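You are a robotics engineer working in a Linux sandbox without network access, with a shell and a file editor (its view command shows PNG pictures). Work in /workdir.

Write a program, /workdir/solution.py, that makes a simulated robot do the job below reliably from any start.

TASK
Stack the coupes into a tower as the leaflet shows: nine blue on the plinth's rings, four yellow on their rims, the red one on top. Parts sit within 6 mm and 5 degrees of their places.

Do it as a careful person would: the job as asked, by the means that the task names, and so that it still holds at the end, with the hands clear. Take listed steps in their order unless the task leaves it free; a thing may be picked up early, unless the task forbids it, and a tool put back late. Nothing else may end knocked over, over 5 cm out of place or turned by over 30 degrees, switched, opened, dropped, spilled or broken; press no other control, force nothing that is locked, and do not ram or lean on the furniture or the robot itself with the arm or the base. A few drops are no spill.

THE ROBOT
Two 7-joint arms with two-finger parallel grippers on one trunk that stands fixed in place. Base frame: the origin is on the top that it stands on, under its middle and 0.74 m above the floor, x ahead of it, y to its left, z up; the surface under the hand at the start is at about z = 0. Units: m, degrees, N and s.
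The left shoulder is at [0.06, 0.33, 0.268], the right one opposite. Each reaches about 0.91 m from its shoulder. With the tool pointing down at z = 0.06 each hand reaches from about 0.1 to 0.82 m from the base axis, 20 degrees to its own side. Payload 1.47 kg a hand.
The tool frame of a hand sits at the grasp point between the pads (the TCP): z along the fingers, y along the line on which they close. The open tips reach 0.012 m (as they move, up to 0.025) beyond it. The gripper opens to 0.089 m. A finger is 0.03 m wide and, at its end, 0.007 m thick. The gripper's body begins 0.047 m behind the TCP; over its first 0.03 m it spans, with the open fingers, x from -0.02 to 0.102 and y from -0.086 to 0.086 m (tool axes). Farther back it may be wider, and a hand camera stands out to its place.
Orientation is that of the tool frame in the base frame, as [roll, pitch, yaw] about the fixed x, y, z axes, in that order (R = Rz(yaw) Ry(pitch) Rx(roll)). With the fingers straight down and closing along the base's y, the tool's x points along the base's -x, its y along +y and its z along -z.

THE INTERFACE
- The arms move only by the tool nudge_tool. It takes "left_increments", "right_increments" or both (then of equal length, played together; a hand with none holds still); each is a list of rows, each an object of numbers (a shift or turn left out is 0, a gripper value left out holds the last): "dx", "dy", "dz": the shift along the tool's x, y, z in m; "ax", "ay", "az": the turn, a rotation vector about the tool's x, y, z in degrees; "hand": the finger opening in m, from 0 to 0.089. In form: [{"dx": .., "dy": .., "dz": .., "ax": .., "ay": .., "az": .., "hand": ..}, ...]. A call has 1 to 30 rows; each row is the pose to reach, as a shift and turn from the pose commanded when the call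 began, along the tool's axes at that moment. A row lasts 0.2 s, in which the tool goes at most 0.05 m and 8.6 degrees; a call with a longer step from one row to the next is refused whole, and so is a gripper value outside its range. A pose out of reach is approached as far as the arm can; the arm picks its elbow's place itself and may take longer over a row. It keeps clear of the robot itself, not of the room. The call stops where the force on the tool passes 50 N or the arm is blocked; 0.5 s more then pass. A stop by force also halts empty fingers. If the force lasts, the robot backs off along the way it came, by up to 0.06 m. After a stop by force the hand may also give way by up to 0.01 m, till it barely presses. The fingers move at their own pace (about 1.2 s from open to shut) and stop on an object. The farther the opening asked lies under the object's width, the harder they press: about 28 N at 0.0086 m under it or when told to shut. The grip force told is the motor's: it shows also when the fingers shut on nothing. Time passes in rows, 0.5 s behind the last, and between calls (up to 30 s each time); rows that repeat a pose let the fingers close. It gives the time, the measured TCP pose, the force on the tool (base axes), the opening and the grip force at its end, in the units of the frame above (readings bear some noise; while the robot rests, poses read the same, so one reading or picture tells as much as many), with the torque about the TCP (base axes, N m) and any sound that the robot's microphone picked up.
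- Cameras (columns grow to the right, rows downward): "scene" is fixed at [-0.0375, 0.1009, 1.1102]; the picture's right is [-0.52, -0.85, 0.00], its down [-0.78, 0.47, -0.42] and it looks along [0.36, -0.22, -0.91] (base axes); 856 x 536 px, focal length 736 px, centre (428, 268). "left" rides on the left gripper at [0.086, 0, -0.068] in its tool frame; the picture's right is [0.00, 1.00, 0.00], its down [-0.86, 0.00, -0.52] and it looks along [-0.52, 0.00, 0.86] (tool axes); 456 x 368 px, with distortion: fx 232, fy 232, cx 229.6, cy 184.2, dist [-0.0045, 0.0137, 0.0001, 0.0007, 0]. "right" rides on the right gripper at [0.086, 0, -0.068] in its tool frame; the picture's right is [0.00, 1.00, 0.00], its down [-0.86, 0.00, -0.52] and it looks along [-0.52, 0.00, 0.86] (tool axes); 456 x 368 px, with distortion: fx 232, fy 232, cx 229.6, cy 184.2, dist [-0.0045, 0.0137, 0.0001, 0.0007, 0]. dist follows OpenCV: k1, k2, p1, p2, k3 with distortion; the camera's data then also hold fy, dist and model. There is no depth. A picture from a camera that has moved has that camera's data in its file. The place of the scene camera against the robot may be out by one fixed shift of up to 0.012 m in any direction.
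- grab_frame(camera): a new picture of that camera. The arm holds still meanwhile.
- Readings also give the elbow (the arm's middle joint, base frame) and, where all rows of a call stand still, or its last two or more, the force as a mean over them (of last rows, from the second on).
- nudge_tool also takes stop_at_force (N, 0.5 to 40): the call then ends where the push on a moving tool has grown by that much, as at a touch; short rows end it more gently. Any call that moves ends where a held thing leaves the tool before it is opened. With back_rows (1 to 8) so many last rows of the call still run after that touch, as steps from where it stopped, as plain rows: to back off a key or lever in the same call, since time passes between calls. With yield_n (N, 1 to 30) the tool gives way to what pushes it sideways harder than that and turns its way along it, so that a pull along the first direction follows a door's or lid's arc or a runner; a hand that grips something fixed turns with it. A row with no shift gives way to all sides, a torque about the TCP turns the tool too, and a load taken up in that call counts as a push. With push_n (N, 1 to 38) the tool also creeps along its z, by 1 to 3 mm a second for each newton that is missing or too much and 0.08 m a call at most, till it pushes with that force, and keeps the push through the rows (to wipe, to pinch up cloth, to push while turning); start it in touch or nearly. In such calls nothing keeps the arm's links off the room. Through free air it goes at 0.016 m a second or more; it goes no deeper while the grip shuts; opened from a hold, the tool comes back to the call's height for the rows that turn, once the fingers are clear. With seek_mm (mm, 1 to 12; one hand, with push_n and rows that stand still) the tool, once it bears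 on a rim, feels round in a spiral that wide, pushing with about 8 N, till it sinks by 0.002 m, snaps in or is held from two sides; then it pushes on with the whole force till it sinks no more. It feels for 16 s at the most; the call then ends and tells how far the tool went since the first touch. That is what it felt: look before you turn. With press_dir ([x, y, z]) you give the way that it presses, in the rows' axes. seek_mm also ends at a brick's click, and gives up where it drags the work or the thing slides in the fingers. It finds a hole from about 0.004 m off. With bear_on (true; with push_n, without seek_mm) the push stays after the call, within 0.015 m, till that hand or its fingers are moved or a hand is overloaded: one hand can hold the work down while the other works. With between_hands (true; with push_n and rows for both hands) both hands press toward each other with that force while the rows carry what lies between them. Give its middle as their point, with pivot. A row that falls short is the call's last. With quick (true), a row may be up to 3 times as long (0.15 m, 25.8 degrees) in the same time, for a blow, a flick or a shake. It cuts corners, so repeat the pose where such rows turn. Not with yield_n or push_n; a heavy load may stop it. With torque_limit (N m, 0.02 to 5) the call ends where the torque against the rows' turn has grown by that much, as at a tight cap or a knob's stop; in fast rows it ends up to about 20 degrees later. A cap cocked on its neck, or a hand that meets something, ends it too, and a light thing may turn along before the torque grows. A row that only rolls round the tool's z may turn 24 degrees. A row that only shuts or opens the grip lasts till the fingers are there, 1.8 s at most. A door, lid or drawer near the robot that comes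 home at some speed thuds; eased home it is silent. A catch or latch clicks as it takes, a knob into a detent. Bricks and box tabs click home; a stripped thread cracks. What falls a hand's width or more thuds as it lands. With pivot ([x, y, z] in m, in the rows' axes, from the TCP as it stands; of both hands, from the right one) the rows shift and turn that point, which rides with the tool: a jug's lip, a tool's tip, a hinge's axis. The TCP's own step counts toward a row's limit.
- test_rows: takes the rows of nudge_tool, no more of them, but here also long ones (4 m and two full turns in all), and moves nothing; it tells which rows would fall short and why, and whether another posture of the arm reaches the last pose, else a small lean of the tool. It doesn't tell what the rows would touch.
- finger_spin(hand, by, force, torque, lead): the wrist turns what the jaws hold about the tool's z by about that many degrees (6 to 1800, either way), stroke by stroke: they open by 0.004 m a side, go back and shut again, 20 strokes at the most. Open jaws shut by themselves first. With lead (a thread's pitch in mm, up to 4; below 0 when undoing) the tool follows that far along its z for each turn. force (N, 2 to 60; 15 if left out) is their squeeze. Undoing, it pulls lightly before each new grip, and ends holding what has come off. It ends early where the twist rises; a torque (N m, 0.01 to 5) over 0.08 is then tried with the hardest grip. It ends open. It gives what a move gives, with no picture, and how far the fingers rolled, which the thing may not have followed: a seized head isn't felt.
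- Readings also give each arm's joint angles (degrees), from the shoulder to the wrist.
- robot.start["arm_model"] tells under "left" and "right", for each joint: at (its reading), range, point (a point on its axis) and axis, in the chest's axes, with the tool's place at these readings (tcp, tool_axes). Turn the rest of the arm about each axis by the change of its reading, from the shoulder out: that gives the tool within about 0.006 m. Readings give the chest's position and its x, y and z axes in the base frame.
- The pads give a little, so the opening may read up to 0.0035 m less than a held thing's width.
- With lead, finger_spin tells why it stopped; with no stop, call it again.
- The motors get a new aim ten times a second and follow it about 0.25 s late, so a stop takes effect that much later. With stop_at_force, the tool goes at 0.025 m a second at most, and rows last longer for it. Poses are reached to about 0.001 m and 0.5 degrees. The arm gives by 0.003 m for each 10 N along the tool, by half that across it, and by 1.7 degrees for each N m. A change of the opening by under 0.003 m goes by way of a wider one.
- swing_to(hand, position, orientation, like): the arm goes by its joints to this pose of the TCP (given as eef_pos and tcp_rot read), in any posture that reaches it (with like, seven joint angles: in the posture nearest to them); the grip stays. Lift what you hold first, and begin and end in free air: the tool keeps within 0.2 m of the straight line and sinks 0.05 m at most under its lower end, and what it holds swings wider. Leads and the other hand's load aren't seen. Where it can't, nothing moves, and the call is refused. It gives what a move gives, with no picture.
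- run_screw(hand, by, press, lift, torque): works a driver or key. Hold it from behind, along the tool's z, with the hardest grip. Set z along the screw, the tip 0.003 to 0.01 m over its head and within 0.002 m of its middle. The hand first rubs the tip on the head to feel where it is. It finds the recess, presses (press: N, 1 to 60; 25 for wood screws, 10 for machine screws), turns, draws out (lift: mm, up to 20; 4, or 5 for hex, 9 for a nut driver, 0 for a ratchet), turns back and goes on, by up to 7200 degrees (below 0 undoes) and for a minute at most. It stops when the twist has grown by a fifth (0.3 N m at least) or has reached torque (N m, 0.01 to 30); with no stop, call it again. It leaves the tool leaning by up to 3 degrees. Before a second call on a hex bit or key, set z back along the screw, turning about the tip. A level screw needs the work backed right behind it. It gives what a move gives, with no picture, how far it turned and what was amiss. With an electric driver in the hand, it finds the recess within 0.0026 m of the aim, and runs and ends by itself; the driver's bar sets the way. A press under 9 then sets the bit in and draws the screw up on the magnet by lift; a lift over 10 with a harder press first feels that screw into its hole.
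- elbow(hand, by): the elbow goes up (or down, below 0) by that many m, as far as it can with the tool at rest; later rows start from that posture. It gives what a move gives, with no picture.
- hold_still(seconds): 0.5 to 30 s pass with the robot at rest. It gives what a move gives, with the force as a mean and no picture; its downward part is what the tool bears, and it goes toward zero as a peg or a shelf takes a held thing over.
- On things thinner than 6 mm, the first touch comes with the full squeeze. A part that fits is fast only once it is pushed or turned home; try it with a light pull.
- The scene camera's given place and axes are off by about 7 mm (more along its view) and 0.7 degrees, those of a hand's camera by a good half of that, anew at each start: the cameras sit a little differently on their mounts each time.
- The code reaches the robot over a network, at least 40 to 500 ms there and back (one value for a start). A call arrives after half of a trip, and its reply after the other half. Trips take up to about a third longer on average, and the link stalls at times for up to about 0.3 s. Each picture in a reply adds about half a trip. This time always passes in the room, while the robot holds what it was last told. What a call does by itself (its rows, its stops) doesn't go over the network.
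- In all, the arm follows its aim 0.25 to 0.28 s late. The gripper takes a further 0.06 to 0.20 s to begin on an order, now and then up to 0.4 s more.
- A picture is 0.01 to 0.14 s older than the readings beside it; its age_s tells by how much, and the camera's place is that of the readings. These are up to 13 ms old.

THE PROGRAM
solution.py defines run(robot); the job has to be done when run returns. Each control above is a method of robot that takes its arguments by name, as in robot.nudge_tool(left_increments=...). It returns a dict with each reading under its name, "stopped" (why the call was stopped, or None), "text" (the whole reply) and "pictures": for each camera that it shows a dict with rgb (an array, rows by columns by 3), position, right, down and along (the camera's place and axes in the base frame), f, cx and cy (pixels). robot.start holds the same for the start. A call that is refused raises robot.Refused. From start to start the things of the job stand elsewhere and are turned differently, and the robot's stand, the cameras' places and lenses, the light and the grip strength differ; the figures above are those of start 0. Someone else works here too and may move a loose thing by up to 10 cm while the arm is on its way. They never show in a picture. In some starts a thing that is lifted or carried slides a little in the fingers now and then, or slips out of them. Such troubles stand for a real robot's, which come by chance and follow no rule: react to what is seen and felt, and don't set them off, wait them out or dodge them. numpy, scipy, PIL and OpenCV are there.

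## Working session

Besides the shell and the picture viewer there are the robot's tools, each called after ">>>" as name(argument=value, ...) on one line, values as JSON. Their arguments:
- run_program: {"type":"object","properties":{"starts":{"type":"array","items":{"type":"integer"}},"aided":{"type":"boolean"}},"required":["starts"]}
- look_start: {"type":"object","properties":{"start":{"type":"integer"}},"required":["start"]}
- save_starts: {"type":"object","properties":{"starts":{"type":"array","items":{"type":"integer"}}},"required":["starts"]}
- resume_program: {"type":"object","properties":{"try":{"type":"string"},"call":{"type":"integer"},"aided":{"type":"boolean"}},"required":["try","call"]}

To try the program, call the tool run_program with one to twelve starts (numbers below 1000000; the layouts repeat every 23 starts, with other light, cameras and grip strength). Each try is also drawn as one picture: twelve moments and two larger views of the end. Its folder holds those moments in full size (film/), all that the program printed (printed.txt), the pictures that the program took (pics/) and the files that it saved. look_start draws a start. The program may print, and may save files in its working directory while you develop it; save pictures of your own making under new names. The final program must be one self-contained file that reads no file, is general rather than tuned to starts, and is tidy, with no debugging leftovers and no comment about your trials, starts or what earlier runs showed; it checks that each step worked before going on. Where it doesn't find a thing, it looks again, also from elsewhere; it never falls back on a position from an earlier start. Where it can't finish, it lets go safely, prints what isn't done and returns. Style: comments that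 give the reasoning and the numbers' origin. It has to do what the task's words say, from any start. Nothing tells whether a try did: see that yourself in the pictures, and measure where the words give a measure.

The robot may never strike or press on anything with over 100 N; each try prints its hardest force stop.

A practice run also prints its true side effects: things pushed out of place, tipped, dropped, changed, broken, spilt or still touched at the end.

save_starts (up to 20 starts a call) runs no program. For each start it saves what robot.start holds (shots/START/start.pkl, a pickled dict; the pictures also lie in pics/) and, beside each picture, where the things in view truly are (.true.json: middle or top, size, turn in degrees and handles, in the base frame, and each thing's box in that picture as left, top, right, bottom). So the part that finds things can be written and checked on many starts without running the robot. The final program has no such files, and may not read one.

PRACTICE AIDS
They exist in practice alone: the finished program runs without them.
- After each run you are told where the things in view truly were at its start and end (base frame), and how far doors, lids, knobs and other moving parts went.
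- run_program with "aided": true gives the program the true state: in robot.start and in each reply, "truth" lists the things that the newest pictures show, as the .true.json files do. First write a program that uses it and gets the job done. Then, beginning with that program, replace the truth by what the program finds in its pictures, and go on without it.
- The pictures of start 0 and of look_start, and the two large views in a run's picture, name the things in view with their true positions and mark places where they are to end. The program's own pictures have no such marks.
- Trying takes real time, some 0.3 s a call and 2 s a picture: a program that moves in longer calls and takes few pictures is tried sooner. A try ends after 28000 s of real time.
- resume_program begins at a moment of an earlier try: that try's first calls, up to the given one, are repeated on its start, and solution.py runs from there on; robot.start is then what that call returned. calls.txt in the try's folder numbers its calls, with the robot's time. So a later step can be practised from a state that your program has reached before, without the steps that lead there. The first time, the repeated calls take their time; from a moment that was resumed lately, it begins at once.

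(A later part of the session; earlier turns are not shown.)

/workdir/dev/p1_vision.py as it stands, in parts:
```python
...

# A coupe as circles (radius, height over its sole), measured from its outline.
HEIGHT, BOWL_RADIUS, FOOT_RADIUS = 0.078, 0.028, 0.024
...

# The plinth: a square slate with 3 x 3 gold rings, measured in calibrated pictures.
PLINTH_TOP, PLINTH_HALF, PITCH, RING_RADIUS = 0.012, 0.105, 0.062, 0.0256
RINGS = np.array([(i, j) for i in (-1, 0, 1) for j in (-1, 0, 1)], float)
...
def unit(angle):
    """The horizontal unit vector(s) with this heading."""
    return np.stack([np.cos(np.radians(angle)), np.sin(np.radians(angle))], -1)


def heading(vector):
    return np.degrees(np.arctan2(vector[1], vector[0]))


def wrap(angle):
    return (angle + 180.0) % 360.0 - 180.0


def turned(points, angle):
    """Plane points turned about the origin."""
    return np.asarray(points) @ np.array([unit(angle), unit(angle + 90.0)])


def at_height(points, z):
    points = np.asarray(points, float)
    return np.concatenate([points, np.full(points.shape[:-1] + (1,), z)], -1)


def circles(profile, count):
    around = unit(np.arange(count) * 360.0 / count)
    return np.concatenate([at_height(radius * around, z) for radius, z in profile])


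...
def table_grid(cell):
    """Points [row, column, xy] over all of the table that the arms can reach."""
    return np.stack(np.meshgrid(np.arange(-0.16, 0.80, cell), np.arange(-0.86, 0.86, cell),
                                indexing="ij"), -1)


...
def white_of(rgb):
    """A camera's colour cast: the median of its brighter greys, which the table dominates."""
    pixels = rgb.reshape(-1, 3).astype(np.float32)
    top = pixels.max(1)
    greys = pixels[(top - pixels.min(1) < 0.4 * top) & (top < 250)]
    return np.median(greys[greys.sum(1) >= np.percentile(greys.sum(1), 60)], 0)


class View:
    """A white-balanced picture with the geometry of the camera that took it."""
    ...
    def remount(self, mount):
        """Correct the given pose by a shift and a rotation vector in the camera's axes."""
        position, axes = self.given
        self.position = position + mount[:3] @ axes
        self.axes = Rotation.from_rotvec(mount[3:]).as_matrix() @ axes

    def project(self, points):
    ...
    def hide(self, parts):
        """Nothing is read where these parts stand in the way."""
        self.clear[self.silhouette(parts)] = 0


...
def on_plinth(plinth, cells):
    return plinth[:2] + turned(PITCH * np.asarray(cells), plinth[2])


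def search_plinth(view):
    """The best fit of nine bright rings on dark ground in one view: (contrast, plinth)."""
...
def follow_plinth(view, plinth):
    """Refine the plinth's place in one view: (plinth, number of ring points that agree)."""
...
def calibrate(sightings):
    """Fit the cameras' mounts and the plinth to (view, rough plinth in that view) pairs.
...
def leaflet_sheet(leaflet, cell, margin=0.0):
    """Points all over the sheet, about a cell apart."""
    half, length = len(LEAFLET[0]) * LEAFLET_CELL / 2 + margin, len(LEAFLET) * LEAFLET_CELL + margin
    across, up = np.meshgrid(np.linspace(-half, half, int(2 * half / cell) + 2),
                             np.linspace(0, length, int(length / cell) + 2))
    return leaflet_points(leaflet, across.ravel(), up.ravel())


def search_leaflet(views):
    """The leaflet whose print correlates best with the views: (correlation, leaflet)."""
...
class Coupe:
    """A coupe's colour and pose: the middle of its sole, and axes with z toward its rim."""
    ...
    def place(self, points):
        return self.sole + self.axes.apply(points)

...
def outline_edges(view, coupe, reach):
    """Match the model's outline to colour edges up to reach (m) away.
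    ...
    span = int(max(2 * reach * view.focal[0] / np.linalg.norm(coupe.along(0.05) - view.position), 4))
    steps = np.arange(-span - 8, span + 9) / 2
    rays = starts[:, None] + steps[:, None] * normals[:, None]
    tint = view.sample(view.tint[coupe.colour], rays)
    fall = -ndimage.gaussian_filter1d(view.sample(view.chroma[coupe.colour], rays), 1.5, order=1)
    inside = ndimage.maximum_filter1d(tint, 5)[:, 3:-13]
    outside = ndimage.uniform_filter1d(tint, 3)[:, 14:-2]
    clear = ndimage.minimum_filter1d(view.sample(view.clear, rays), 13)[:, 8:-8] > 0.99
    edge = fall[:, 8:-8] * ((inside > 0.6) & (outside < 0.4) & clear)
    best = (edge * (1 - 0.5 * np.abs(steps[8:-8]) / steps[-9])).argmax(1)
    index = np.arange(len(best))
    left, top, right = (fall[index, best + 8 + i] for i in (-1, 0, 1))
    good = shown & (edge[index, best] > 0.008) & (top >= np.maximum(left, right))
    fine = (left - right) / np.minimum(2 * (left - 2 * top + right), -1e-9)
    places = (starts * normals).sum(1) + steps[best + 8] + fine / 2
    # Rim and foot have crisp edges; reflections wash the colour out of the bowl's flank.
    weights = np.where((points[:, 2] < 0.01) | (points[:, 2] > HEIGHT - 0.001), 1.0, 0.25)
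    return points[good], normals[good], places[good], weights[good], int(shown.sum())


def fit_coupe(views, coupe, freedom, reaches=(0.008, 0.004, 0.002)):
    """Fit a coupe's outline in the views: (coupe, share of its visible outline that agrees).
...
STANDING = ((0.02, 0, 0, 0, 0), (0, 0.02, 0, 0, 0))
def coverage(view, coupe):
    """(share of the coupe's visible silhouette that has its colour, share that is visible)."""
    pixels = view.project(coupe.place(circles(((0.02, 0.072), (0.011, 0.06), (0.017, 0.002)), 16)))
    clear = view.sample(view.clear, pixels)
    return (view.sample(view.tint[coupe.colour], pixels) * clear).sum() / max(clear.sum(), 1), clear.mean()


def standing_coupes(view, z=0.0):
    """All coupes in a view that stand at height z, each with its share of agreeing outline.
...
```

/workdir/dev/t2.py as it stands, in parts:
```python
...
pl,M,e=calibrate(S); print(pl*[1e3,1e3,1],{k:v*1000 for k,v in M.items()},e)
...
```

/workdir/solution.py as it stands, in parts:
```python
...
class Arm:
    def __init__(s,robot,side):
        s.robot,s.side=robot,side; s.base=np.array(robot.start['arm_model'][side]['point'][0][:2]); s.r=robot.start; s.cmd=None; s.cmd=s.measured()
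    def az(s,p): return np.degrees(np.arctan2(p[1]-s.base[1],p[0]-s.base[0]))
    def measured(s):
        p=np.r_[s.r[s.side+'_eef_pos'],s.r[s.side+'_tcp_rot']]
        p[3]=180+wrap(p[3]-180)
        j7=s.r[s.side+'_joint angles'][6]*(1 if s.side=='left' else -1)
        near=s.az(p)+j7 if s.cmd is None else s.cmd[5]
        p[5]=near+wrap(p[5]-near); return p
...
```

View /workdir/dev/z.png

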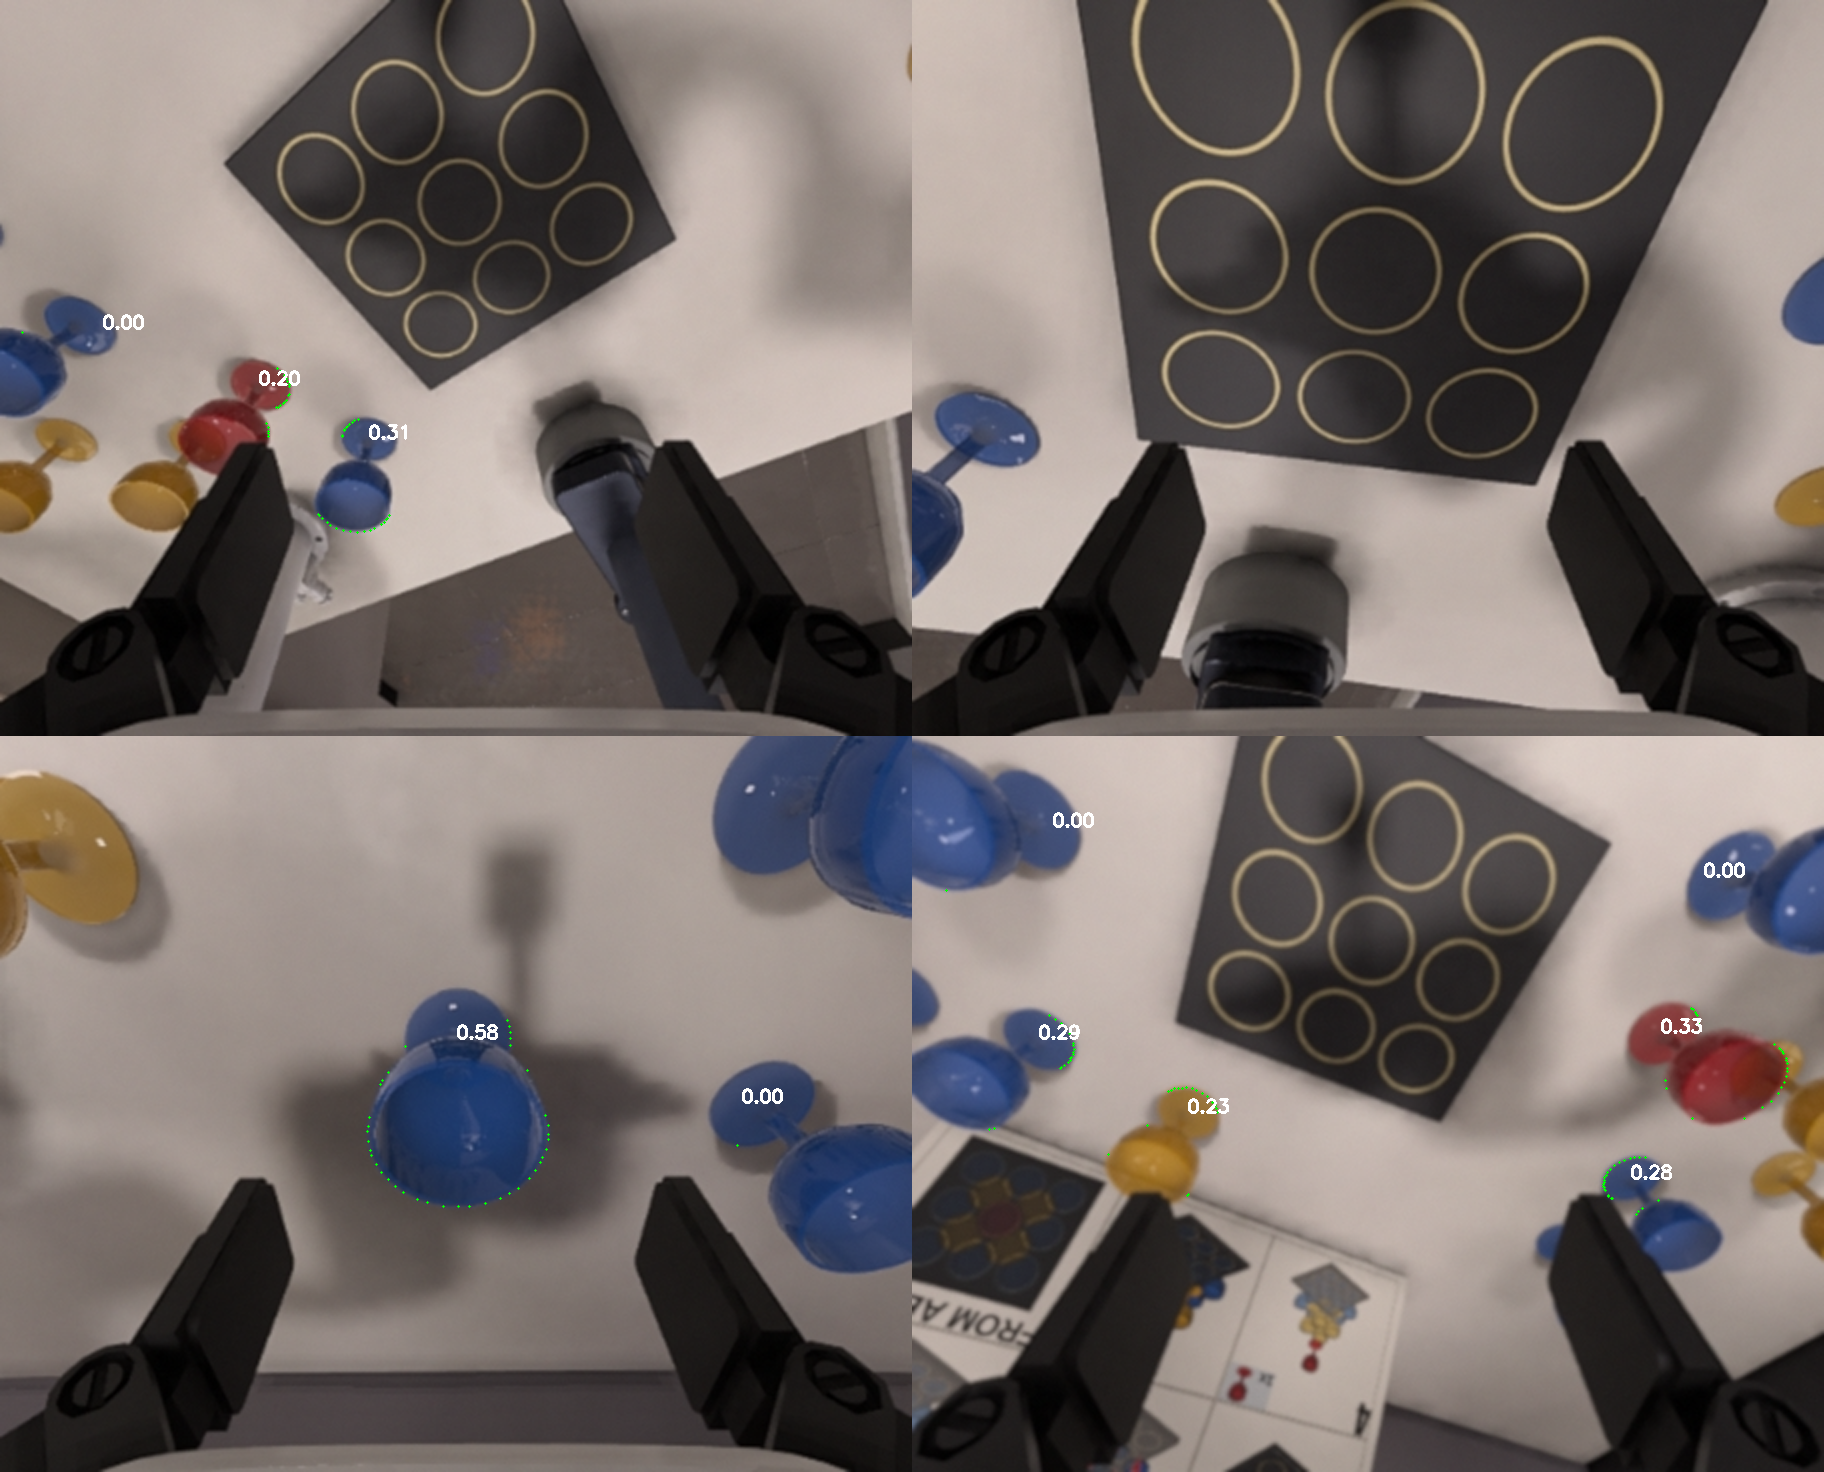

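```bash
cd /workdir/dev; python3 - <<'E'
s=open('p1_vision.py').read()
s=s.replace("""    edge = fall[:, 8:-8] * ((inside > 0.6) & (outside < 0.4) & clear)
""","""    peak = (fall == ndimage.maximum_filter1d(fall, 3))[:, 8:-8]
    edge = fall[:, 8:-8] * (peak & (inside > 0.6) & (outside < 0.4) & clear)
""").replace("(edge[index, best] > 0.008) & (top >= np.maximum(left, right))","(edge[index, best] > 0.008)")
open('p1_vision.py','w').write(s)
E
python3 t2.py | head -12; cat > t3.py <<'E'
from t2 import *
obs=[]
for t,v,rgb in V:
    v.remount(M[v.camera])
    if t!='small': obs+=[(v,q) for q,sh in standing_coupes(v) if sh>.6]
print(len(obs))
# residual by model height
R={}
for v,q in obs:
    pts,n,pl_,w,k=outline_edges(v,q,.003); X=q.place(pts); e=(pl_-(v.project(X)*n).sum(1))*((X-v.position)@v.axes[2])/v.focal[0]*1000
    for z,ee in zip(pts[:,2],e): R.setdefault(round(z,4),[]).append(ee)
for z in sorted(R): print(z,len(R[z]),np.percentile(R[z],[10,25,50,75,90]))
E
python3 t3.py
```

```text
109
104
[246.38  -3.43   5.89] {'left': array([0.69, 1.39, 2.35, 1.44, 1.13, 1.22]), 'right': array([-1.18,  3.53, -2.58,  5.47, -1.36, -8.33])} 0.24378482007465785
0 cal [('b', 0.81, [0.2, -1.6]), ('b', 0.8, [-0.7, -0.9]), ('b', 0.6, [0.6, -1.1]), ('b', 0.0, [4.0, -32.0]), ('y', 0.94, [-1.7, -0.1]), ('y', 0.98, [0.8, -1.1])]
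1 cal [('b', 0.86, [0.3, 1.0]), ('b', 0.16, [-1.8, -4.3]), ('r', 0.83, [0.6, -0.4])]
2 cal [('b', 0.89, [-0.3, 1.0]), ('b', 0.97, [0.7, -2.0]), ('y', 0.94, [1.2, -2.9]), ('r', 0.99, [0.5, -0.6])]
3 cal [('b', 0.44, [-0.4, 1.2]), ('r', 0.58, [0.5, 1.0])]
4 cal []
5 cal [('b', 0.67, [-0.5, -0.7]), ('y', 0.72, [1.0, -1.0])]
6 cal []
7 cal [('b', 0.91, [-0.6, 0.3]), ('b', 0.97, [-1.3, 0.1]), ('b', 0.95, [1.1, 0.2]), ('b', 0.52, [2.4, -0.3]), ('b', 0.76, [1.5, 0.4]), ('b', 0.41, [-2.4, 1.5]), ('y', 0.84, [-0.1, -0.6]), ('r', 0.95, [0.5, 1.1])]
8 cal [('b', 0.96, [-0.7, -0.4]), ('b', 0.92, [-1.7, 0.3]), ('b', 0.74, [-1.3, -0.4]), ('b', 0.86, [-0.5, 0.0]), ('y', 1.0, [0.5, -0.6]), ('y', 0.82, [-1.3, 0.4])]
109
104
[246.38  -3.43   5.89] {'left': array([0.69, 1.39, 2.35, 1.44, 1.13, 1.22]), 'right': array([-1.18,  3.53, -2.58,  5.47, -1.36, -8.33])} 0.24378482007465785
53
0.0 1178 [-1.39 -1.05 -0.65 -0.34 -0.17]
0.003 1035 [-1.53 -1.16 -0.85 -0.56 -0.32]
0.041 58 [-2.88 -2.2  -1.55 -1.14 -0.69]
0.049 277 [-2.95 -2.36 -1.77 -1.25 -0.91]
0.056 351 [-2.47 -1.93 -1.32 -0.68 -0.21]
0.064 156 [-2.83 -2.46 -1.91 -0.82 -0.38]
0.078 989 [-0.73 -0.51 -0.27 -0.07  0.11]
```

```bash
cd /workdir/dev; python3 - <<'E'
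s=open('p1_vision.py').read()
a=s.index("# A coupe as circles"); b=s.index("# The plinth: a square")
s=s[:a]+'''# A coupe as circles (radius, height over its sole), fitted to the edge of its colour in
# calibrated pictures. That edge lies up to 1 mm inside the true one.
HEIGHT, BOWL_RADIUS, FOOT_RADIUS = 0.078, 0.028, 0.024
BOWL = ((0.0278, HEIGHT), (0.0268, 0.064), (0.0250, 0.056), (0.0205, 0.049), (0.0105, 0.041))
FOOT = ((0.0235, 0.0), (0.0233, 0.0025))
STEM = ((0.004, 0.003), (0.004, 0.041))

'''+s[b:]
open('p1_vision.py','w').write(s)
E
cat > p2_arm.py <<'E'


# ---------------------------------------------------------------- the hand's shape
# A tool pose is [x, y, z, roll, pitch, yaw] as the robot reads it, with roll near 180 and the
# yaw (the heading of the camera's side) not wrapped.

WIDE, AJAR, SHUT = 0.080, 0.066, 0.040   # to come over a bowl, to let go, to grip with full force


def axes_of(pose):
    return Rotation.from_euler("xyz", pose[3:], degrees=True)


def tip_reach(gap):
    """The tips swing on an arc: 0.012 beyond the TCP when open, 0.025 when shut."""
    return 0.012 + 0.013 * np.sqrt(max(1 - (gap / 0.089) ** 2, 0))


def hand_boxes(gap):
    """[box, (low, high), xyz] in tool axes: fingers, their links, housing, camera and wrist."""
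    pad, tip = gap / 2, tip_reach(gap)
    return np.array([
        [(-0.015, pad, tip - 0.042), (0.015, pad + 0.012, tip)],
        [(-0.015, -pad - 0.012, tip - 0.042), (0.015, -pad, tip)],
        [(-0.020, pad, -0.09), (0.020, pad + 0.042, tip - 0.042)],
        [(-0.020, -pad - 0.042, -0.09), (0.020, -pad, tip - 0.042)],
        [(-0.020, -0.040, -0.09), (0.020, 0.040, -0.047)],
        [(-0.040, -0.065, -0.15), (0.040, 0.065, -0.077)],
        [(0.040, -0.022, -0.15), (0.104, 0.022, -0.047)],
        [(-0.055, -0.055, -0.32), (0.055, 0.055, -0.15)]])


def box_corners(pose, boxes):
    picks = np.indices((2, 2, 2)).reshape(3, -1).T
    return [pose[:3] + axes_of(pose).apply(box[picks, np.arange(3)]) for box in boxes]


def clearance(pose, gap, points):
    """The least distance between the hand and these points, up to 0.1."""
    local = axes_of(pose).apply(points - pose[:3], inverse=True)
    local = local[(np.abs(local[:, :2]) < 0.2).all(1) & (local[:, 2] < 0.12)][:, None]
    boxes = hand_boxes(gap)
    outside = np.maximum(np.maximum(boxes[:, 0] - local, local - boxes[:, 1]), 0)
    return np.sqrt((outside ** 2).sum(-1).min(initial=0.01))


def shell(coupe):
    """Points all over a coupe, no more than 8 mm apart."""
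    bowl = [(BOWL_RADIUS, z) for z in (HEIGHT, 0.071, 0.064)] + [(0.026, 0.056), (0.022, 0.049), (0.012, 0.041)]
    return coupe.place(np.concatenate([circles(bowl + [(FOOT_RADIUS, 0.002)], 36),
                                       circles([(0.004, z) for z in np.arange(0.006, 0.04, 0.008)], 3)]))


# ---------------------------------------------------------------- moving an arm

class Trouble(Exception):
    """A step did not work as meant, and the scene must be looked at again."""


class Arm:
    """One arm: its commanded pose, its latest readings and its moves."""

    def __init__(self, robot, side):
        self.robot, self.side, self.reading = robot, side, robot.start
        self.base = np.array(robot.start["arm_model"][side]["point"][0][:2])
        self.outward = np.sign(self.base[1])
        # The last joint reads about the tool's yaw less the arm's own heading (the right
        # arm is mirrored), which tells on what side of its end stop the wrist is.
        place = self.read("eef_pos")
        self.pose = self.pose_at(place, self.outward * self.read("joint angles")[6])
        self.pose = self.measured()

    def read(self, name):
        return self.reading[f"{self.side}_{name}"]

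    def measured(self):
        pose = np.concatenate([self.read("eef_pos"), self.read("tcp_rot")])
        pose[3:] = self.pose[3:] + wrap(pose[3:] - self.pose[3:])
        return pose

    def pose_at(self, place, twist=0.0, pitch=0.0):
        """The tool pointing down at a place. With no twist the camera is on the far side."""
        return np.array([*place, 180.0, pitch, heading(np.subtract(place[:2], self.base)) + twist])

    def twist(self, pose):
        return pose[5] - heading(pose[:2] - self.base)

    def rows(self, poses):
        back = axes_of(self.pose).inv()
        return [dict(zip(("dx", "dy", "dz", "ax", "ay", "az"),
                         back.apply(pose[:3] - self.pose[:3]).tolist()
                         + (back * axes_of(pose)).as_rotvec(degrees=True).tolist())) for pose in poses]

    def can_follow(self, poses):
        """Ask the robot whether the arm gets through these poses, clear of the robot itself."""
        poses = np.vstack([self.pose, poses])
        along = np.append(0, np.cumsum(row_lengths(poses, 0.04)))
        marks = np.linspace(0, along[-1], 27)[1:]
        sparse = np.stack([np.interp(marks, along, column) for column in poses.T], 1)
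        try:
            reply = self.robot.test_rows(**{f"{self.side}_increments": self.rows(sparse)})
        except self.robot.Refused:
            return False
        return "every row is in reach" in reply["text"]

    def send(self, poses, gap=None, **options):
        """Run one call through these poses; returns why it stopped early, or None."""
        rows = self.rows(poses)
        if gap is not None:
            rows[0]["hand"] = gap
        self.reading = self.robot.nudge_tool(**{f"{self.side}_increments": rows}, **options)
        self.pose = np.array(poses[-1])
        error = self.measured() - self.pose
        short = np.abs(error[:3]).max() > 0.006 or np.abs(error[3:]).max() > 2
        stopped = self.reading["stopped"] or ("it fell short" if short else None)
        # Rows count from the commanded pose, which only the noisy readings tell: trust them
        # fully after a stop, otherwise just enough to keep from drifting.
        self.pose += error * (1.0 if stopped else 0.2)
        return stopped

    def move(self, *legs, step=0.04, gap=None):
        """Go along each leg (a pose or a run of poses), easing to rest between legs."""
        calls, start = [[]], self.pose
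        for leg in legs:
            poses = eased(np.vstack([start, leg]), step)
            start = poses[-1]
            if len(calls[-1]) + len(poses) > 30 >= len(poses):
                calls.append([])
            for pose in poses:
                if len(calls[-1]) == 30:
                    calls.append([])
                calls[-1].append(pose)
        for poses in calls:
            stopped = self.send(poses, gap)
            gap = None
            if stopped:
                raise Trouble(f"the {self.side} arm stopped: {stopped}")

    def feel_to(self, pose, force, fine=0.0):
        """Go straight to a pose unless something is touched; the last `fine` m go at 5 mm/s."""
        length = np.linalg.norm(pose[:3] - self.pose[:3])
        fine = min(fine, length)
        marks = np.append(np.linspace(0, length - fine, int((length - fine) / 0.0045) + 2)[1:],
                          np.linspace(length - fine, length, int(fine / 0.001) + 1)[1:])
        poses = [self.pose + (pose - self.pose) * mark / max(length, 1e-9) for mark in marks]
        return any(self.send(poses[i:i + 30], stop_at_force=force) for i in range(0, len(poses), 30))

    def set_gap(self, gap):
        self.send([self.pose], gap)
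        return self.read("finger_gap")


def row_lengths(poses, step):
    """How many rows each stretch needs; a row may go 0.05 m and turn 8.6 degrees."""
    change = np.diff(poses, axis=0)
    return np.maximum(np.linalg.norm(change[:, :3], axis=1) / step, np.abs(change[:, 3:]).sum(1) / 8.3) + 1e-6


def eased(poses, step):
    """Row poses along a path, with gentler first and last rows so that the arm settles."""
    along = np.append(0, np.cumsum(row_lengths(poses, step)))
    speeds = np.ones(int(np.ceil(along[-1] + 1.6)))
    speeds[0] *= 0.5
    speeds[-2:] *= (0.65, 0.25)
    marks = np.cumsum(speeds) / speeds.sum() * along[-1]
    return np.stack([np.interp(marks, along, column) for column in poses.T], 1)


def raised(pose, by):
    return pose + (0, 0, by, 0, 0, 0)


def route(start, goal, keep_off):
    """A smooth way over the table that shuns (points, radius, weight) zones where it can."""
    cell = 0.015
    grid = table_grid(cell)
    cost = np.ones(grid.shape[:2])
    for points, radius, weight in keep_off:
        if len(points):
            distance = np.linalg.norm(grid[:, :, None] - np.asarray(points)[:, :2], axis=-1).min(-1)
            cost += weight * np.maximum(1 - distance / radius, 0)
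    node = np.arange(cost.size).reshape(cost.shape)
    here = node[2:-2, 2:-2].ravel()
    hops = [(i, j) for i in range(-2, 3) for j in range(-2, 3) if np.gcd(i, j) == 1]
    there = np.concatenate([here + i * cost.shape[1] + j for i, j in hops])
    lengths = np.repeat([np.hypot(*hop) for hop in hops], len(here))
    here = np.tile(here, len(hops))
    graph = coo_matrix((lengths * (cost.flat[here] + cost.flat[there]), (here, there)), (cost.size,) * 2)
    first, last = (np.linalg.norm(grid[2:-2, 2:-2] - end[:2], axis=-1).argmin() for end in (start, goal))
    first, last = node[2:-2, 2:-2].flat[first], node[2:-2, 2:-2].flat[last]
    before = dijkstra(graph.tocsr(), indices=first, return_predecessors=True)[1]
    nodes = [last]
    while nodes[-1] != first:
        nodes.append(before[nodes[-1]])
    way = np.vstack([start[:2], grid.reshape(-1, 2)[nodes[-2:0:-1]], goal[:2]])
    for _ in range(4):
        way[1:-1] = (way[:-2] + 2 * way[1:-1] + way[2:]) / 4
    return way
E
cat > p3_job.py <<'E'


# ---------------------------------------------------------------- the job

COUNTS = {"blue": 9, "yellow": 4, "red": 1}
GRIP_HEIGHT = HEIGHT - 0.006   # of the TCP over the sole: the pads cover the bowl's straight wall
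OVER = 0.025                   # room under a travelling hand or foot; a coupe may slide down a little
MAX_TWIST = 140                # the wrist ends at 175 degrees, and near that the elbow swings wide
POLE = np.zeros(2)             # the robot's camera pole stands on the base frame's origin


class Slot:
    """A place in the tower. Lower ranks are filled first."""

    def __init__(self, colour, level, cell, rank):
        self.colour, self.cell, self.rank = colour, np.array(cell, float), (level, rank)
        self.z = PLINTH_TOP + level * HEIGHT
        self.coupe = None

    def __str__(self):
        return f"{self.colour} at {self.cell.tolist()}"


def tower_slots():
    """Bowls stand 6 mm apart, too close for a finger. Building each layer from the inside out
    leaves every coupe two free opposite sides, at worst along a diagonal."""
    around = ((0.5, 0.5), (0.5, -0.5), (-0.5, -0.5), (-0.5, 0.5))
    return ([Slot("blue", 0, cell, np.abs(cell).sum()) for cell in RINGS]
            + [Slot("yellow", 1, cell, rank) for rank, cell in enumerate(around)]
            + [Slot("red", 2, (0, 0), 0)])


def grip_pose(arm, sole, twist, shift):
    """The tool round a standing coupe, with the pads shifted along their width."""
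    pose = arm.pose_at(sole + (0, 0, GRIP_HEIGHT), twist)
    pose[:2] += shift * unit(pose[5])
    return pose


def carried(coupe, start, goal):
    """Where a coupe in the hand gets to when the tool goes from one pose to another."""
    turn = axes_of(goal) * axes_of(start).inv()
    return Coupe(coupe.colour, goal[:3] + turn.apply(coupe.sole - start[:3]), turn * coupe.axes)


def upright_at(pose, coupe, sole):
    """The tool pose that stands the coupe, held as it is at `pose`, upright on `sole`."""
    turn = Rotation.align_vectors([0, 0, 1.0], coupe.axis)[0]
    angles = (turn * axes_of(pose)).as_euler("xyz", degrees=True)
    return np.concatenate([sole + turn.apply(pose[:3] - coupe.sole), pose[3:] + wrap(angles - pose[3:])])


class Job:
    def __init__(self, robot):
        self.robot = robot
        self.arms = [Arm(robot, "left"), Arm(robot, "right")]
        pictures = robot.start["pictures"]
        self.white = {camera: white_of(picture["rgb"]) for camera, picture in pictures.items()}
        self.mounts = {camera: np.zeros(6) for camera in pictures}
        self.first_views = [self.view(arm, pictures) for arm in (None, *self.arms)]
        self.plinth = self.leaflet = self.active = None
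        self.slots = tower_slots()
        self.loose = []

    # ------------------------------------------------------------ looking

    def view(self, arm, pictures):
        camera = arm.side if arm else "scene"
        view = View(camera, pictures[camera], self.white[camera], self.mounts[camera])
        if arm:
            view.hide(box_corners(arm.pose, hand_boxes(arm.read("finger_gap"))[:2]))
            # The finger links and the housing fill the picture's lower edge.
            view.clear[int(0.82 * len(view.clear)):] = 0
        return view

    def look(self, arm=None):
        """A new view from this arm's hand, or from the scene camera."""
        return self.view(arm, self.robot.grab_frame(camera=arm.side if arm else "scene")["pictures"])

    def placed(self):
        return [slot.coupe for slot in self.slots if slot.coupe]

    def sole_of(self, slot):
        return at_height(on_plinth(self.plinth, slot.cell), slot.z)

    def note_coupes(self, view):
        """Bring the list of coupes that stand on the table up to date with a view."""
        for coupe in list(self.loose):
            coloured, visible = coverage(view, coupe)
            if view.camera != "scene" and visible > 0.9 and coloured < 0.3:
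                self.loose.remove(coupe)
        for coupe, share in standing_coupes(view):
            on_slate = np.abs(turned(coupe.sole[:2] - self.plinth[:2], -self.plinth[2])).max() < PLINTH_HALF
            behind = turned(coupe.sole[:2] - self.leaflet[:2], -self.leaflet[2])
            if share < 0.55 or on_slate or (behind[0] > -0.02 and abs(behind[1]) < 0.22):
                continue
            known = [other for other in self.loose if np.linalg.norm(other.sole - coupe.sole) < 0.045]
            if known and view.camera == "scene":
                continue
            self.loose = [other for other in self.loose if other not in known] + [coupe]

    def missing(self):
        seen = [coupe.colour for coupe in self.loose + self.placed()]
        return [colour for colour, count in COUNTS.items() if seen.count(colour) < count]

    def find_plinth(self):
        """The plinth's rough place, from the views at hand or else from over the table."""
        score, plinth = max((search_plinth(view) for view in self.first_views), key=lambda hit: hit[0])
        for arm, x in ((arm, x) for x in (0.30, 0.44) for arm in self.arms):
            # With all nine rings in view the contrast is 0.25 or more, with six under 0.15.
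            if score > 0.2:
                break
            self.go(arm, arm.pose_at((x, 0.08 * arm.outward, 0.34)))
            score, plinth = search_plinth(self.look(arm))
        if score <= 0.2:
            raise Trouble("the plinth was not found")
        return plinth

    def survey(self):
        """Find the plinth, calibrate the cameras on its rings, then find leaflet and coupes."""
        views = list(self.first_views)
        self.leaflet = search_leaflet(views)[1]
        for arm in self.arms:
            arm.move(raised(arm.pose, max(0.34 - arm.pose[2], 0)))
        self.plinth = np.zeros(3)
        self.plinth = self.find_plinth()
        for arm in self.arms[::-1]:
            views.append(self.park(arm))
        sightings = []
        for arm in self.arms:
            for twist, aside in ((-100, 0.07), (0, -0.04), (100, 0.07)):
                self.go(arm, arm.pose_at(at_height(self.plinth[:2] + (0.01, -aside * arm.outward), 0.22), twist))
                views.append(self.look(arm))
                contrast, rough = search_plinth(views[-1])
                rough, agreeing = follow_plinth(views[-1], rough if contrast > 0.2 else self.plinth)
                print("cal", arm.side, round(contrast, 2), agreeing, rough)
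                if agreeing > 60:
                    sightings.append((views[-1], rough))
                    self.plinth = rough
        contrast, rough = search_plinth(views[0])
        if contrast > 0.2:
            sightings.append((views[0], follow_plinth(views[0], rough)[0]))
        self.plinth, mounts, error = calibrate(sightings)
        self.mounts.update(mounts)
        for view in views:
            view.remount(self.mounts[view.camera])
        match, self.leaflet = search_leaflet(views)
        for view in views:
            self.note_coupes(view)
        print(f"plinth at {self.plinth.round(4)}, rings fit to {error:.2f} mm; leaflet at {self.leaflet.round(3)}, {match:.2f}")

    def search(self):
        """Look from the scene camera and then all round each arm till no coupe is missing."""
        self.note_coupes(self.look())
        for x, aside, twist in ((0.36, 0.42, 0), (0.45, 0.30, 130), (0.45, 0.30, -130), (0.22, 0.12, 0),
                                (0.24, 0.44, 60), (0.24, 0.44, -60), (0.54, 0.40, 0), (0.48, 0.05, 0)):
            for arm in sorted(self.arms, key=lambda arm: arm is not self.active):
                if not self.missing():
                    return
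                pose = arm.pose_at((x, self.plinth[1] + aside * arm.outward, 0.34), twist)
                if np.linalg.norm(pose[:2] - arm.base) > 0.25:
                    self.go(arm, pose)
                    self.note_coupes(self.look(arm))

    # ------------------------------------------------------------ getting about

    def obstacles(self, but=None):
        coupes = [shell(coupe) for coupe in self.loose + self.placed() if coupe is not but]
        return np.concatenate(coupes + [leaflet_sheet(self.leaflet, 0.012, margin=0.01)])

    def way(self, arm, start, goal, under, holding=None):
        """Legs from one pose to another: up, across at a safe height, down.

        `under` is how far the hand or its load reaches below the TCP.
        """
        other = next(each for each in self.arms if each is not arm)
        coupes = [coupe for coupe in self.loose + self.placed() if coupe is not holding]
        sheet = leaflet_sheet(self.leaflet, 0.04)
        z = max(start[2], goal[2], PLINTH_TOP + HEIGHT + OVER + under)
        tall = [coupe.sole for coupe in coupes if coupe.sole[2] + HEIGHT + 0.01 > z - under]
        # The arm can't fold closer than about 0.17 to its base, and the hand sweeps 0.11 round.
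        zones = [([arm.base], 0.27, 60), ([POLE, other.base], 0.22, 60), ([other.pose], 0.33, 60),
                 (sheet[sheet[:, 2] > z - under - OVER], 0.08, 200), (sheet[sheet[:, 2] > z], 0.14, 200),
                 (tall, 0.15, 200)]
        if holding:
            # Should it slip, it had better not land on another coupe.
            zones += [([coupe.sole for coupe in self.loose if coupe is not holding], 0.09, 4),
                      ([coupe.sole for coupe in self.placed() if coupe is not holding], 0.11, 10)]
        places = route(start, goal, zones)
        share = np.append(0, np.cumsum(np.linalg.norm(np.diff(places, axis=0), axis=1) + 1e-9))
        share /= share[-1]
        across = start + share[:, None] * (goal - start)
        across[:, :3] = at_height(places, z)
        # The wrist's own twist changes evenly, so it never passes its end stop.
        across[:, 5] = heading((places - arm.base).T) + arm.twist(start) + share * (arm.twist(goal) - arm.twist(start))
        return ([across[0]] if z - start[2] > 0.002 else []) + [across] + ([goal] if z - goal[2] > 0.002 else [])

    def rest_pose(self, arm):
        # The table, walled at both ends, reaches 0.6 to each side of the plinth.
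        return arm.pose_at((0.38, self.plinth[1] + 0.42 * arm.outward, 0.34))

    def park(self, arm):
        """Take an arm out of the other's way; returns its view from there."""
        arm.move(*self.way(arm, arm.pose, self.rest_pose(arm), 0.025), step=0.048)
        if self.active is arm:
            self.active = None
        return self.look(arm)

    def engage(self, arm):
        """Give an arm the middle of the table."""
        if self.active not in (None, arm):
            self.park(self.active)
        self.active = arm

    def go(self, arm, pose, gap=None):
        """Take the empty hand to a pose."""
        self.engage(arm)
        arm.move(*self.way(arm, arm.pose, pose, 0.025), step=0.048, gap=gap)

    # ------------------------------------------------------------ choosing

    def grips(self, arm, sole, gap, shifts, points):
        """(cost, twist, shift) of all grips round a sole that keep the hand off these points."""
        points = points[np.linalg.norm(points[:, :2] - sole[:2], axis=1) < 0.25]
        # Twists count from the plinth's edges, so that its diagonals are among them.
        first = (self.plinth[2] - heading(sole[:2] - arm.base)) % 15
        options = []
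        for twist in np.arange(first - 150, MAX_TWIST, 15):
            for shift in shifts:
                room = clearance(grip_pose(arm, sole, twist, shift), gap, points)
                if room > 0.003 and abs(twist) < MAX_TWIST:
                    options.append((0.02 / min(room, 0.02) + abs(shift) * 50 + (twist / 150) ** 4, twist, shift))
        return sorted(options)

    def away_from_neighbours(self, slot):
        """The direction in which a coupe can leave a slot."""
        steps = [slot.cell - other.cell for other in self.slots if other.coupe and other.z == slot.z]
        away = sum((step for step in steps if 0 < np.linalg.norm(step) < 1.5), 0.2 * slot.cell)
        return turned(away / np.linalg.norm(away), self.plinth[2]) if away.any() else np.zeros(2)

    def entry(self, slot, coupe):
        """Where a coupe's sole waits, to be measured, before it goes into a slot."""
        sole, away = self.sole_of(slot), self.away_from_neighbours(slot)
        if slot.z == PLINTH_TOP:
            return at_height(sole[:2] + 0.012 * away, slot.z + HEIGHT + OVER)
        # Upper coupes come in from the side, so they never hang high over the others.
        if not away.any():
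            away = unit(heading(coupe.sole - sole))
        return at_height(sole[:2] + 0.09 * away, slot.z + OVER)

    def plans(self, slots):
        """Ways to fill one of these slots, best first: (arm, coupe, slot, pick, entry pose)."""
        pairs = []
        for coupe in self.loose:
            for arm in self.arms:
                reach = np.linalg.norm(coupe.sole[:2] - arm.base)
                if coupe.colour == slots[0].colour and 0.12 < reach < 0.72:
                    cost = (np.linalg.norm(coupe.sole[:2] - self.plinth[:2]) + 0.5 * (arm is not self.active)
                            + 8 * max(-arm.outward * coupe.sole[1], 0) + 15 * max(0.24 - reach, 0))
                    pairs.append((cost, arm, coupe))
        for _, arm, coupe in sorted(pairs, key=lambda pair: pair[0]):
            self.engage(arm)
            points = self.obstacles(but=coupe)
            options = []
            picks = self.grips(arm, coupe.sole, WIDE, (0.0, 0.005, -0.005), points)
            for slot in slots:
                entry = self.entry(slot, coupe)
                for cost, twist, shift in self.grips(arm, self.sole_of(slot), AJAR, (0.0, 0.005, -0.005), points):
                    put = grip_pose(arm, self.sole_of(slot), twist, shift)
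                    # From the outer side the camera sees the foot meet its place.
                    cost += 0.5 * (1 - unit(put[5]) @ self.away_from_neighbours(slot)) + 4 * np.linalg.norm(entry - coupe.sole)
                    put[:3] += entry - self.sole_of(slot)
                    options += [(cost + pick_cost + (abs(pick_twist - twist) + abs(pick_twist - arm.twist(arm.pose))) / 200,
                                 slot, grip_pose(arm, coupe.sole, pick_twist, shift), put)
                                for pick_cost, pick_twist, pick_shift in picks if pick_shift == shift]
            tried = []
            for _, slot, pick, put in sorted(options, key=lambda option: option[0]):
                if len(tried) < 8 and all(abs(pick[5] - a) > 25 or abs(put[5] - b) > 50 for a, b in tried):
                    tried.append((pick[5], put[5]))
                    yield arm, coupe, slot, pick, put

    def choose(self, slots):
        for arm, coupe, slot, pick, put in self.plans(slots):
            down = put + np.append(self.sole_of(slot) - self.entry(slot, coupe), (0, 0, 0))
            legs = self.way(arm, arm.pose, pick, 0.025) + self.way(arm, pick, put, GRIP_HEIGHT, coupe) + [down]
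            if arm.can_follow(np.vstack(legs)):
                return arm, coupe, slot, pick, put
            print("no", arm.side, coupe.sole.round(3), round(arm.twist(pick)), round(arm.twist(put)))
        return None

    # ------------------------------------------------------------ handling a coupe

    def pick(self, arm, coupe, pose):
        """Grip a standing coupe after a last look at it; returns it as it is in the hand."""
        # The tips wait 15 mm over the rim.
        hover = HEIGHT + 0.015 + tip_reach(WIDE) - GRIP_HEIGHT
        self.go(arm, raised(pose, hover), gap=WIDE)
        view = self.look(arm)
        self.note_coupes(view)
        seen, share = fit_coupe([view], coupe, STANDING, reaches=(0.014, 0.008, 0.004, 0.002))
        if share < 0.5:
            self.loose = [other for other in self.loose if np.linalg.norm(other.sole - coupe.sole) > 0.005]
            raise Trouble(f"no {coupe.colour} coupe stands at {coupe.sole.round(3)}")
        pose = pose + np.append(seen.sole - coupe.sole, (0, 0, 0))
        if np.linalg.norm(pose[:2] - arm.pose[:2]) > 0.003:
            arm.move(raised(pose, hover))
        if arm.feel_to(pose, force=4):
            arm.move(raised(arm.pose, hover))
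            raise Trouble("the fingers met something on their way down")
        gap = arm.set_gap(SHUT)
        print("pick", coupe.colour, seen.sole.round(4), round(share, 2), "gap", gap, arm.read("grip_force"))
        if abs(gap - 2 * BOWL_RADIUS) > 0.005:
            arm.set_gap(WIDE)
            arm.move(raised(arm.pose, hover))
            raise Trouble("the fingers did not close on a bowl")
        self.loose = [other for other in self.loose if np.linalg.norm(other.sole - seen.sole) > 0.03]
        return seen

    def measure_held(self, arm, view, guess, resting=False):
        """The held coupe's pose. Between the pads it can slide and swing, but hardly go sideways."""
        along, across, down = axes_of(arm.pose).as_matrix().T
        swing = guess.axes.apply(across, inverse=True)[:2]
        freedom = [(*along * 0.005, 0, 0), (*across * 0.002, 0, 0), (*down * (0.0005 if resting else 0.008), 0, 0),
                   (0, 0, 0, *swing * 8), (0, 0, 0, -swing[1] * 0.5, swing[0] * 0.5)]
        return fit_coupe([view], guess, freedom, reaches=(0.012, 0.006, 0.003, 0.002))

    def put(self, arm, held, slot):
        """Bring the held coupe from the slot's entry into the slot and let go."""
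        view = self.look(arm)
        guess = held
        held, share = self.measure_held(arm, view, held)
        plinth, agreeing = follow_plinth(view, self.plinth)
        print("  held", ((held.sole - guess.sole) * 1000).round(1), "tilt %.1f" % held.tilt, round(share, 2), "plinth", agreeing, ((plinth - self.plinth) * (1000, 1000, 1)).round(1))
        sole, away = self.sole_of(slot), at_height(self.away_from_neighbours(slot), 0)
        start = arm.pose
        goal = upright_at(start, held, sole)
        if slot.z == PLINTH_TOP:
            arm.move(raised(goal, 0.014) + np.append(0.004 * away, (0, 0, 0)), step=0.03)
        else:
            arm.move(raised(upright_at(start, held, at_height(held.sole[:2], slot.z)), 0.012), raised(goal, 0.012), step=0.02)
        for attempt in range(3):
            arm.feel_to(raised(goal, 0.006), force=3)
            touched = arm.feel_to(raised(goal, -0.006), force=2, fine=0.01)
            guess = carried(held, start, arm.pose)
            height = guess.sole[2] - slot.z
            guess.sole[2] = slot.z
            held, share = self.measure_held(arm, self.look(arm), guess, resting=True)
            start = arm.pose
            print("  down", touched, "%.1f" % (height * 1000), ((held.sole - sole) * 1000).round(1), "tilt %.1f" % held.tilt, round(share, 2), arm.read("wrist_force"))
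            if share < 0.3 or (np.linalg.norm(held.sole[:2] - sole[:2]) < 0.0018 and held.tilt < 3):
                break
            goal = upright_at(start, held, sole)
            arm.move(raised(arm.pose, 0.005), raised(goal, 0.007))
        arm.set_gap(AJAR)
        arm.move(raised(arm.pose, 0.045), step=0.025)
        seen, share = fit_coupe([self.look(arm)], Coupe(slot.colour, sole), STANDING)
        slot.coupe = seen
        print(f"{slot}: off by {((seen.sole - sole) * 1000).round(1)} mm", round(share, 2), arm.side, arm.reading["t"])

    def build(self):
        self.survey()
        self.search()
        print("missing", self.missing(), len(self.loose))
        for _ in range(30):
            open_slots = [slot for slot in self.slots if not slot.coupe]
            if not open_slots:
                break
            rank = min(slot.rank for slot in open_slots)
            choice = self.choose([slot for slot in open_slots if slot.rank == rank])
            if not choice:
                print("no plan")
                break
            arm, coupe, slot, pick, put = choice
            try:
                held = self.pick(arm, coupe, pick)
                start = arm.pose
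                arm.move(*self.way(arm, start, put, GRIP_HEIGHT, held))
                self.put(arm, carried(held, start, arm.pose), slot)
            except Trouble as trouble:
                print("TROUBLE", trouble, arm.reading["text"])
                arm.set_gap(WIDE)
                self.robot.hold_still(seconds=2)
                self.look()
                arm.move(raised(arm.pose, max(0.3 - arm.pose[2], 0)))
                self.note_coupes(self.look(arm))
                self.search()
        if self.active:
            self.park(self.active)


def run(robot):
    Job(robot).build()
E
cat > mk.sh <<'E'
#!/bin/bash
cd /workdir/dev; cat p1_vision.py p2_arm.py p3_job.py $1 > ../solution.py; python3 -c "import sys; sys.path.insert(0,'/workdir'); sys.dont_write_bytecode=True; import solution"; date
E
chmod +x mk.sh; ./mk.sh
```

```text
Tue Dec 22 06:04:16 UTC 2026
```

>>> run_program(starts=[4])

```text
start 4: the program crashed; ended at 784 s after 450 calls; force stops 4, the hardest at 67 N; side effects: none; picture: runs/009_start4/film.png
truly, at the start (base frame, m): slate plinth middle [0.246, -0.003, 0.006], turned -84.0 degrees; blue coupe middle [0.309, 0.293, 0.039], turned -24.0 degrees; blue coupe middle [0.286, -0.205, 0.039], turned 10.0 degrees; blue coupe middle [0.428, -0.18, 0.039], turned 9.0 degrees; blue coupe middle [0.428, 0.427, 0.039], turned 138.0 degrees; blue coupe middle [0.439, -0.27, 0.039], turned -177.0 degrees; blue coupe middle [0.399, 0.293, 0.039], turned 88.0 degrees; blue coupe middle [0.324, -0.361, 0.039], turned 91.0 degrees; blue coupe middle [0.108, 0.168, 0.039], turned -42.0 degrees; blue coupe middle [0.472, -0.397, 0.039], turned 74.0 degrees; yellow coupe middle [0.241, 0.401, 0.039], turned 143.0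 degrees; yellow coupe middle [0.181, -0.286, 0.039], turned 116.0 degrees; yellow coupe middle [0.183, 0.301, 0.039], turned 67.0 degrees; yellow coupe middle [0.435, -0.065, 0.039], turned 103.0 degrees; red coupe middle [0.2, 0.212, 0.039], turned -71.0 degrees; leaflet middle [0.614, -0.018, 0.133], turned -89.0 degrees
truly, at the end (base frame, m): slate plinth middle [0.246, -0.003, 0.006], turned -84.0 degrees; blue coupe middle [0.288, 0.037, 0.051], turned 15.0 degrees; blue coupe middle [0.245, -0.007, 0.053], turned 38.0 degrees; blue coupe middle [0.311, -0.012, 0.052], turned -15.0 degrees; blue coupe middle [0.306, 0.053, 0.129], turned -173.0 degrees; blue coupe middle [0.237, 0.055, 0.051], turned -91.0 degrees; blue coupe middle [0.261, 0.009, 0.099], turned 136.0 degrees; blue coupe middle [0.253, -0.068, 0.051], turned 150.0 degrees; blue coupe middle [0.108, 0.168, 0.039], turned -42.0 degrees; blue coupe middle [0.187, -0.01, 0.051], turned -136.0 degrees; yellow coupe middle [0.241, 0.401, 0.039], turned 143.0 degrees; yellow coupe middle [0.181, -0.286, 0.039], turned 116.0 degrees; yellow coupe middle [0.183, 0.301, 0.039], turned 67.0 degrees; yellow coupe middle [0.435, -0.065, 0.039], turned 103.0 degrees; red coupe middle [0.2, 0.212, 0.039], turned -71.0 degrees

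chest axes: [[1.0, 0.0, 0.0], [0.0, 1.0, 0.0], [0.0, 0.0, 1.0]]
head pan, tilt: [3.4, 62.5]
stops so far: 4, the hardest at 67 N
TROUBLE the fingers met something on their way down t: 712.1
left_eef_pos: [0.1131, 0.1651, 0.1486]
left_tcp_rot: [179.9, -0.1, -23.6]
left_wrist_force: [-0.3, 1.3, 0.3]
left_wrist_torque: [-0.01, -0.02, -0.01]
left_finger_gap: 0.08
left_grip_force: 0.0
left_joint angles: [52.0, -71.6, 21.1, 175.2, 20.7, 76.1, 30.2]
left_elbow: [-0.1155, 0.5251, 0.4082]
right_eef_pos: [0.3801, -0.4232, 0.3393]
right_tcp_rot: [-179.8, -0.1, -16.3]
right_wrist_force: [0.3, -0.3, -0.5]
right_wrist_torque: [-0.04, -0.01, 0.01]
right_finger_gap: 0.0656
right_grip_force: 0.0
right_joint angles: [50.4, -46.1, -43.5, 123.1, -29.7, 93.2, 31.5]
right_elbow: [-0.0285, -0.4964, 0.4989]
left joints allow a turn about the tool's z of: [210.0, -110.0]
chest position: [0.0002, -0.0, 0.268]
chest axes: [[1.0, 0.0, 0.0], [0.0, 1.0, 0.0], [0.0, 0.0, 1.0]]
head pan, tilt: [3.4, 62.5]
stops so far: 4, the hardest at 67 N
Traceback (most recent call last):
  File "solution.py", line 1014, in build
    held = self.pick(arm, coupe, pick)
  File "solution.py", line 948, in pick
    raise Trouble("the fingers met something on their way down")
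<run_path>.Trouble: the fingers met something on their way down

During handling of the above exception, another exception occurred:

Traceback (most recent call last):
  File "solution.py", line 1031, in run
    Job(robot).build()
    ~~~~~~~~~~~~~~~~^^
  File "solution.py", line 1025, in build
    self.search()
    ~~~~~~~~~~~^^
  File "solution.py", line 801, in search
    self.go(arm, pose)
    ~~~~~~~^^^^^^^^^^^
  File "solution.py", line 856, in go
    self.engage(arm)
    ~~~~~~~~~~~^^^^^
  File "solution.py", line 851, in engage
    self.park(self.active)
    ~~~~~~~~~^^^^^^^^^^^^^
  File "solution.py", line 843, in park
    arm.move(*self.way(arm, arm.pose, self.rest_pose(arm), 0.025), step=0.048)
    ~~~~~~~~^^^^^^^^^^^^^^^^^^^^^^^^^^^^^^^^^^^^^^^^^^^^^^^^^^^^^^^^^^^^^^^^^^
  File "solution.py", line 578, in move
    raise Trouble(f"the {self.side} arm stopped: {stopped}")
<run_path>.Trouble: the right arm stopped: stopped in row 10 (right hand): the arm was blocked; the commanded pose is now the measured one
```

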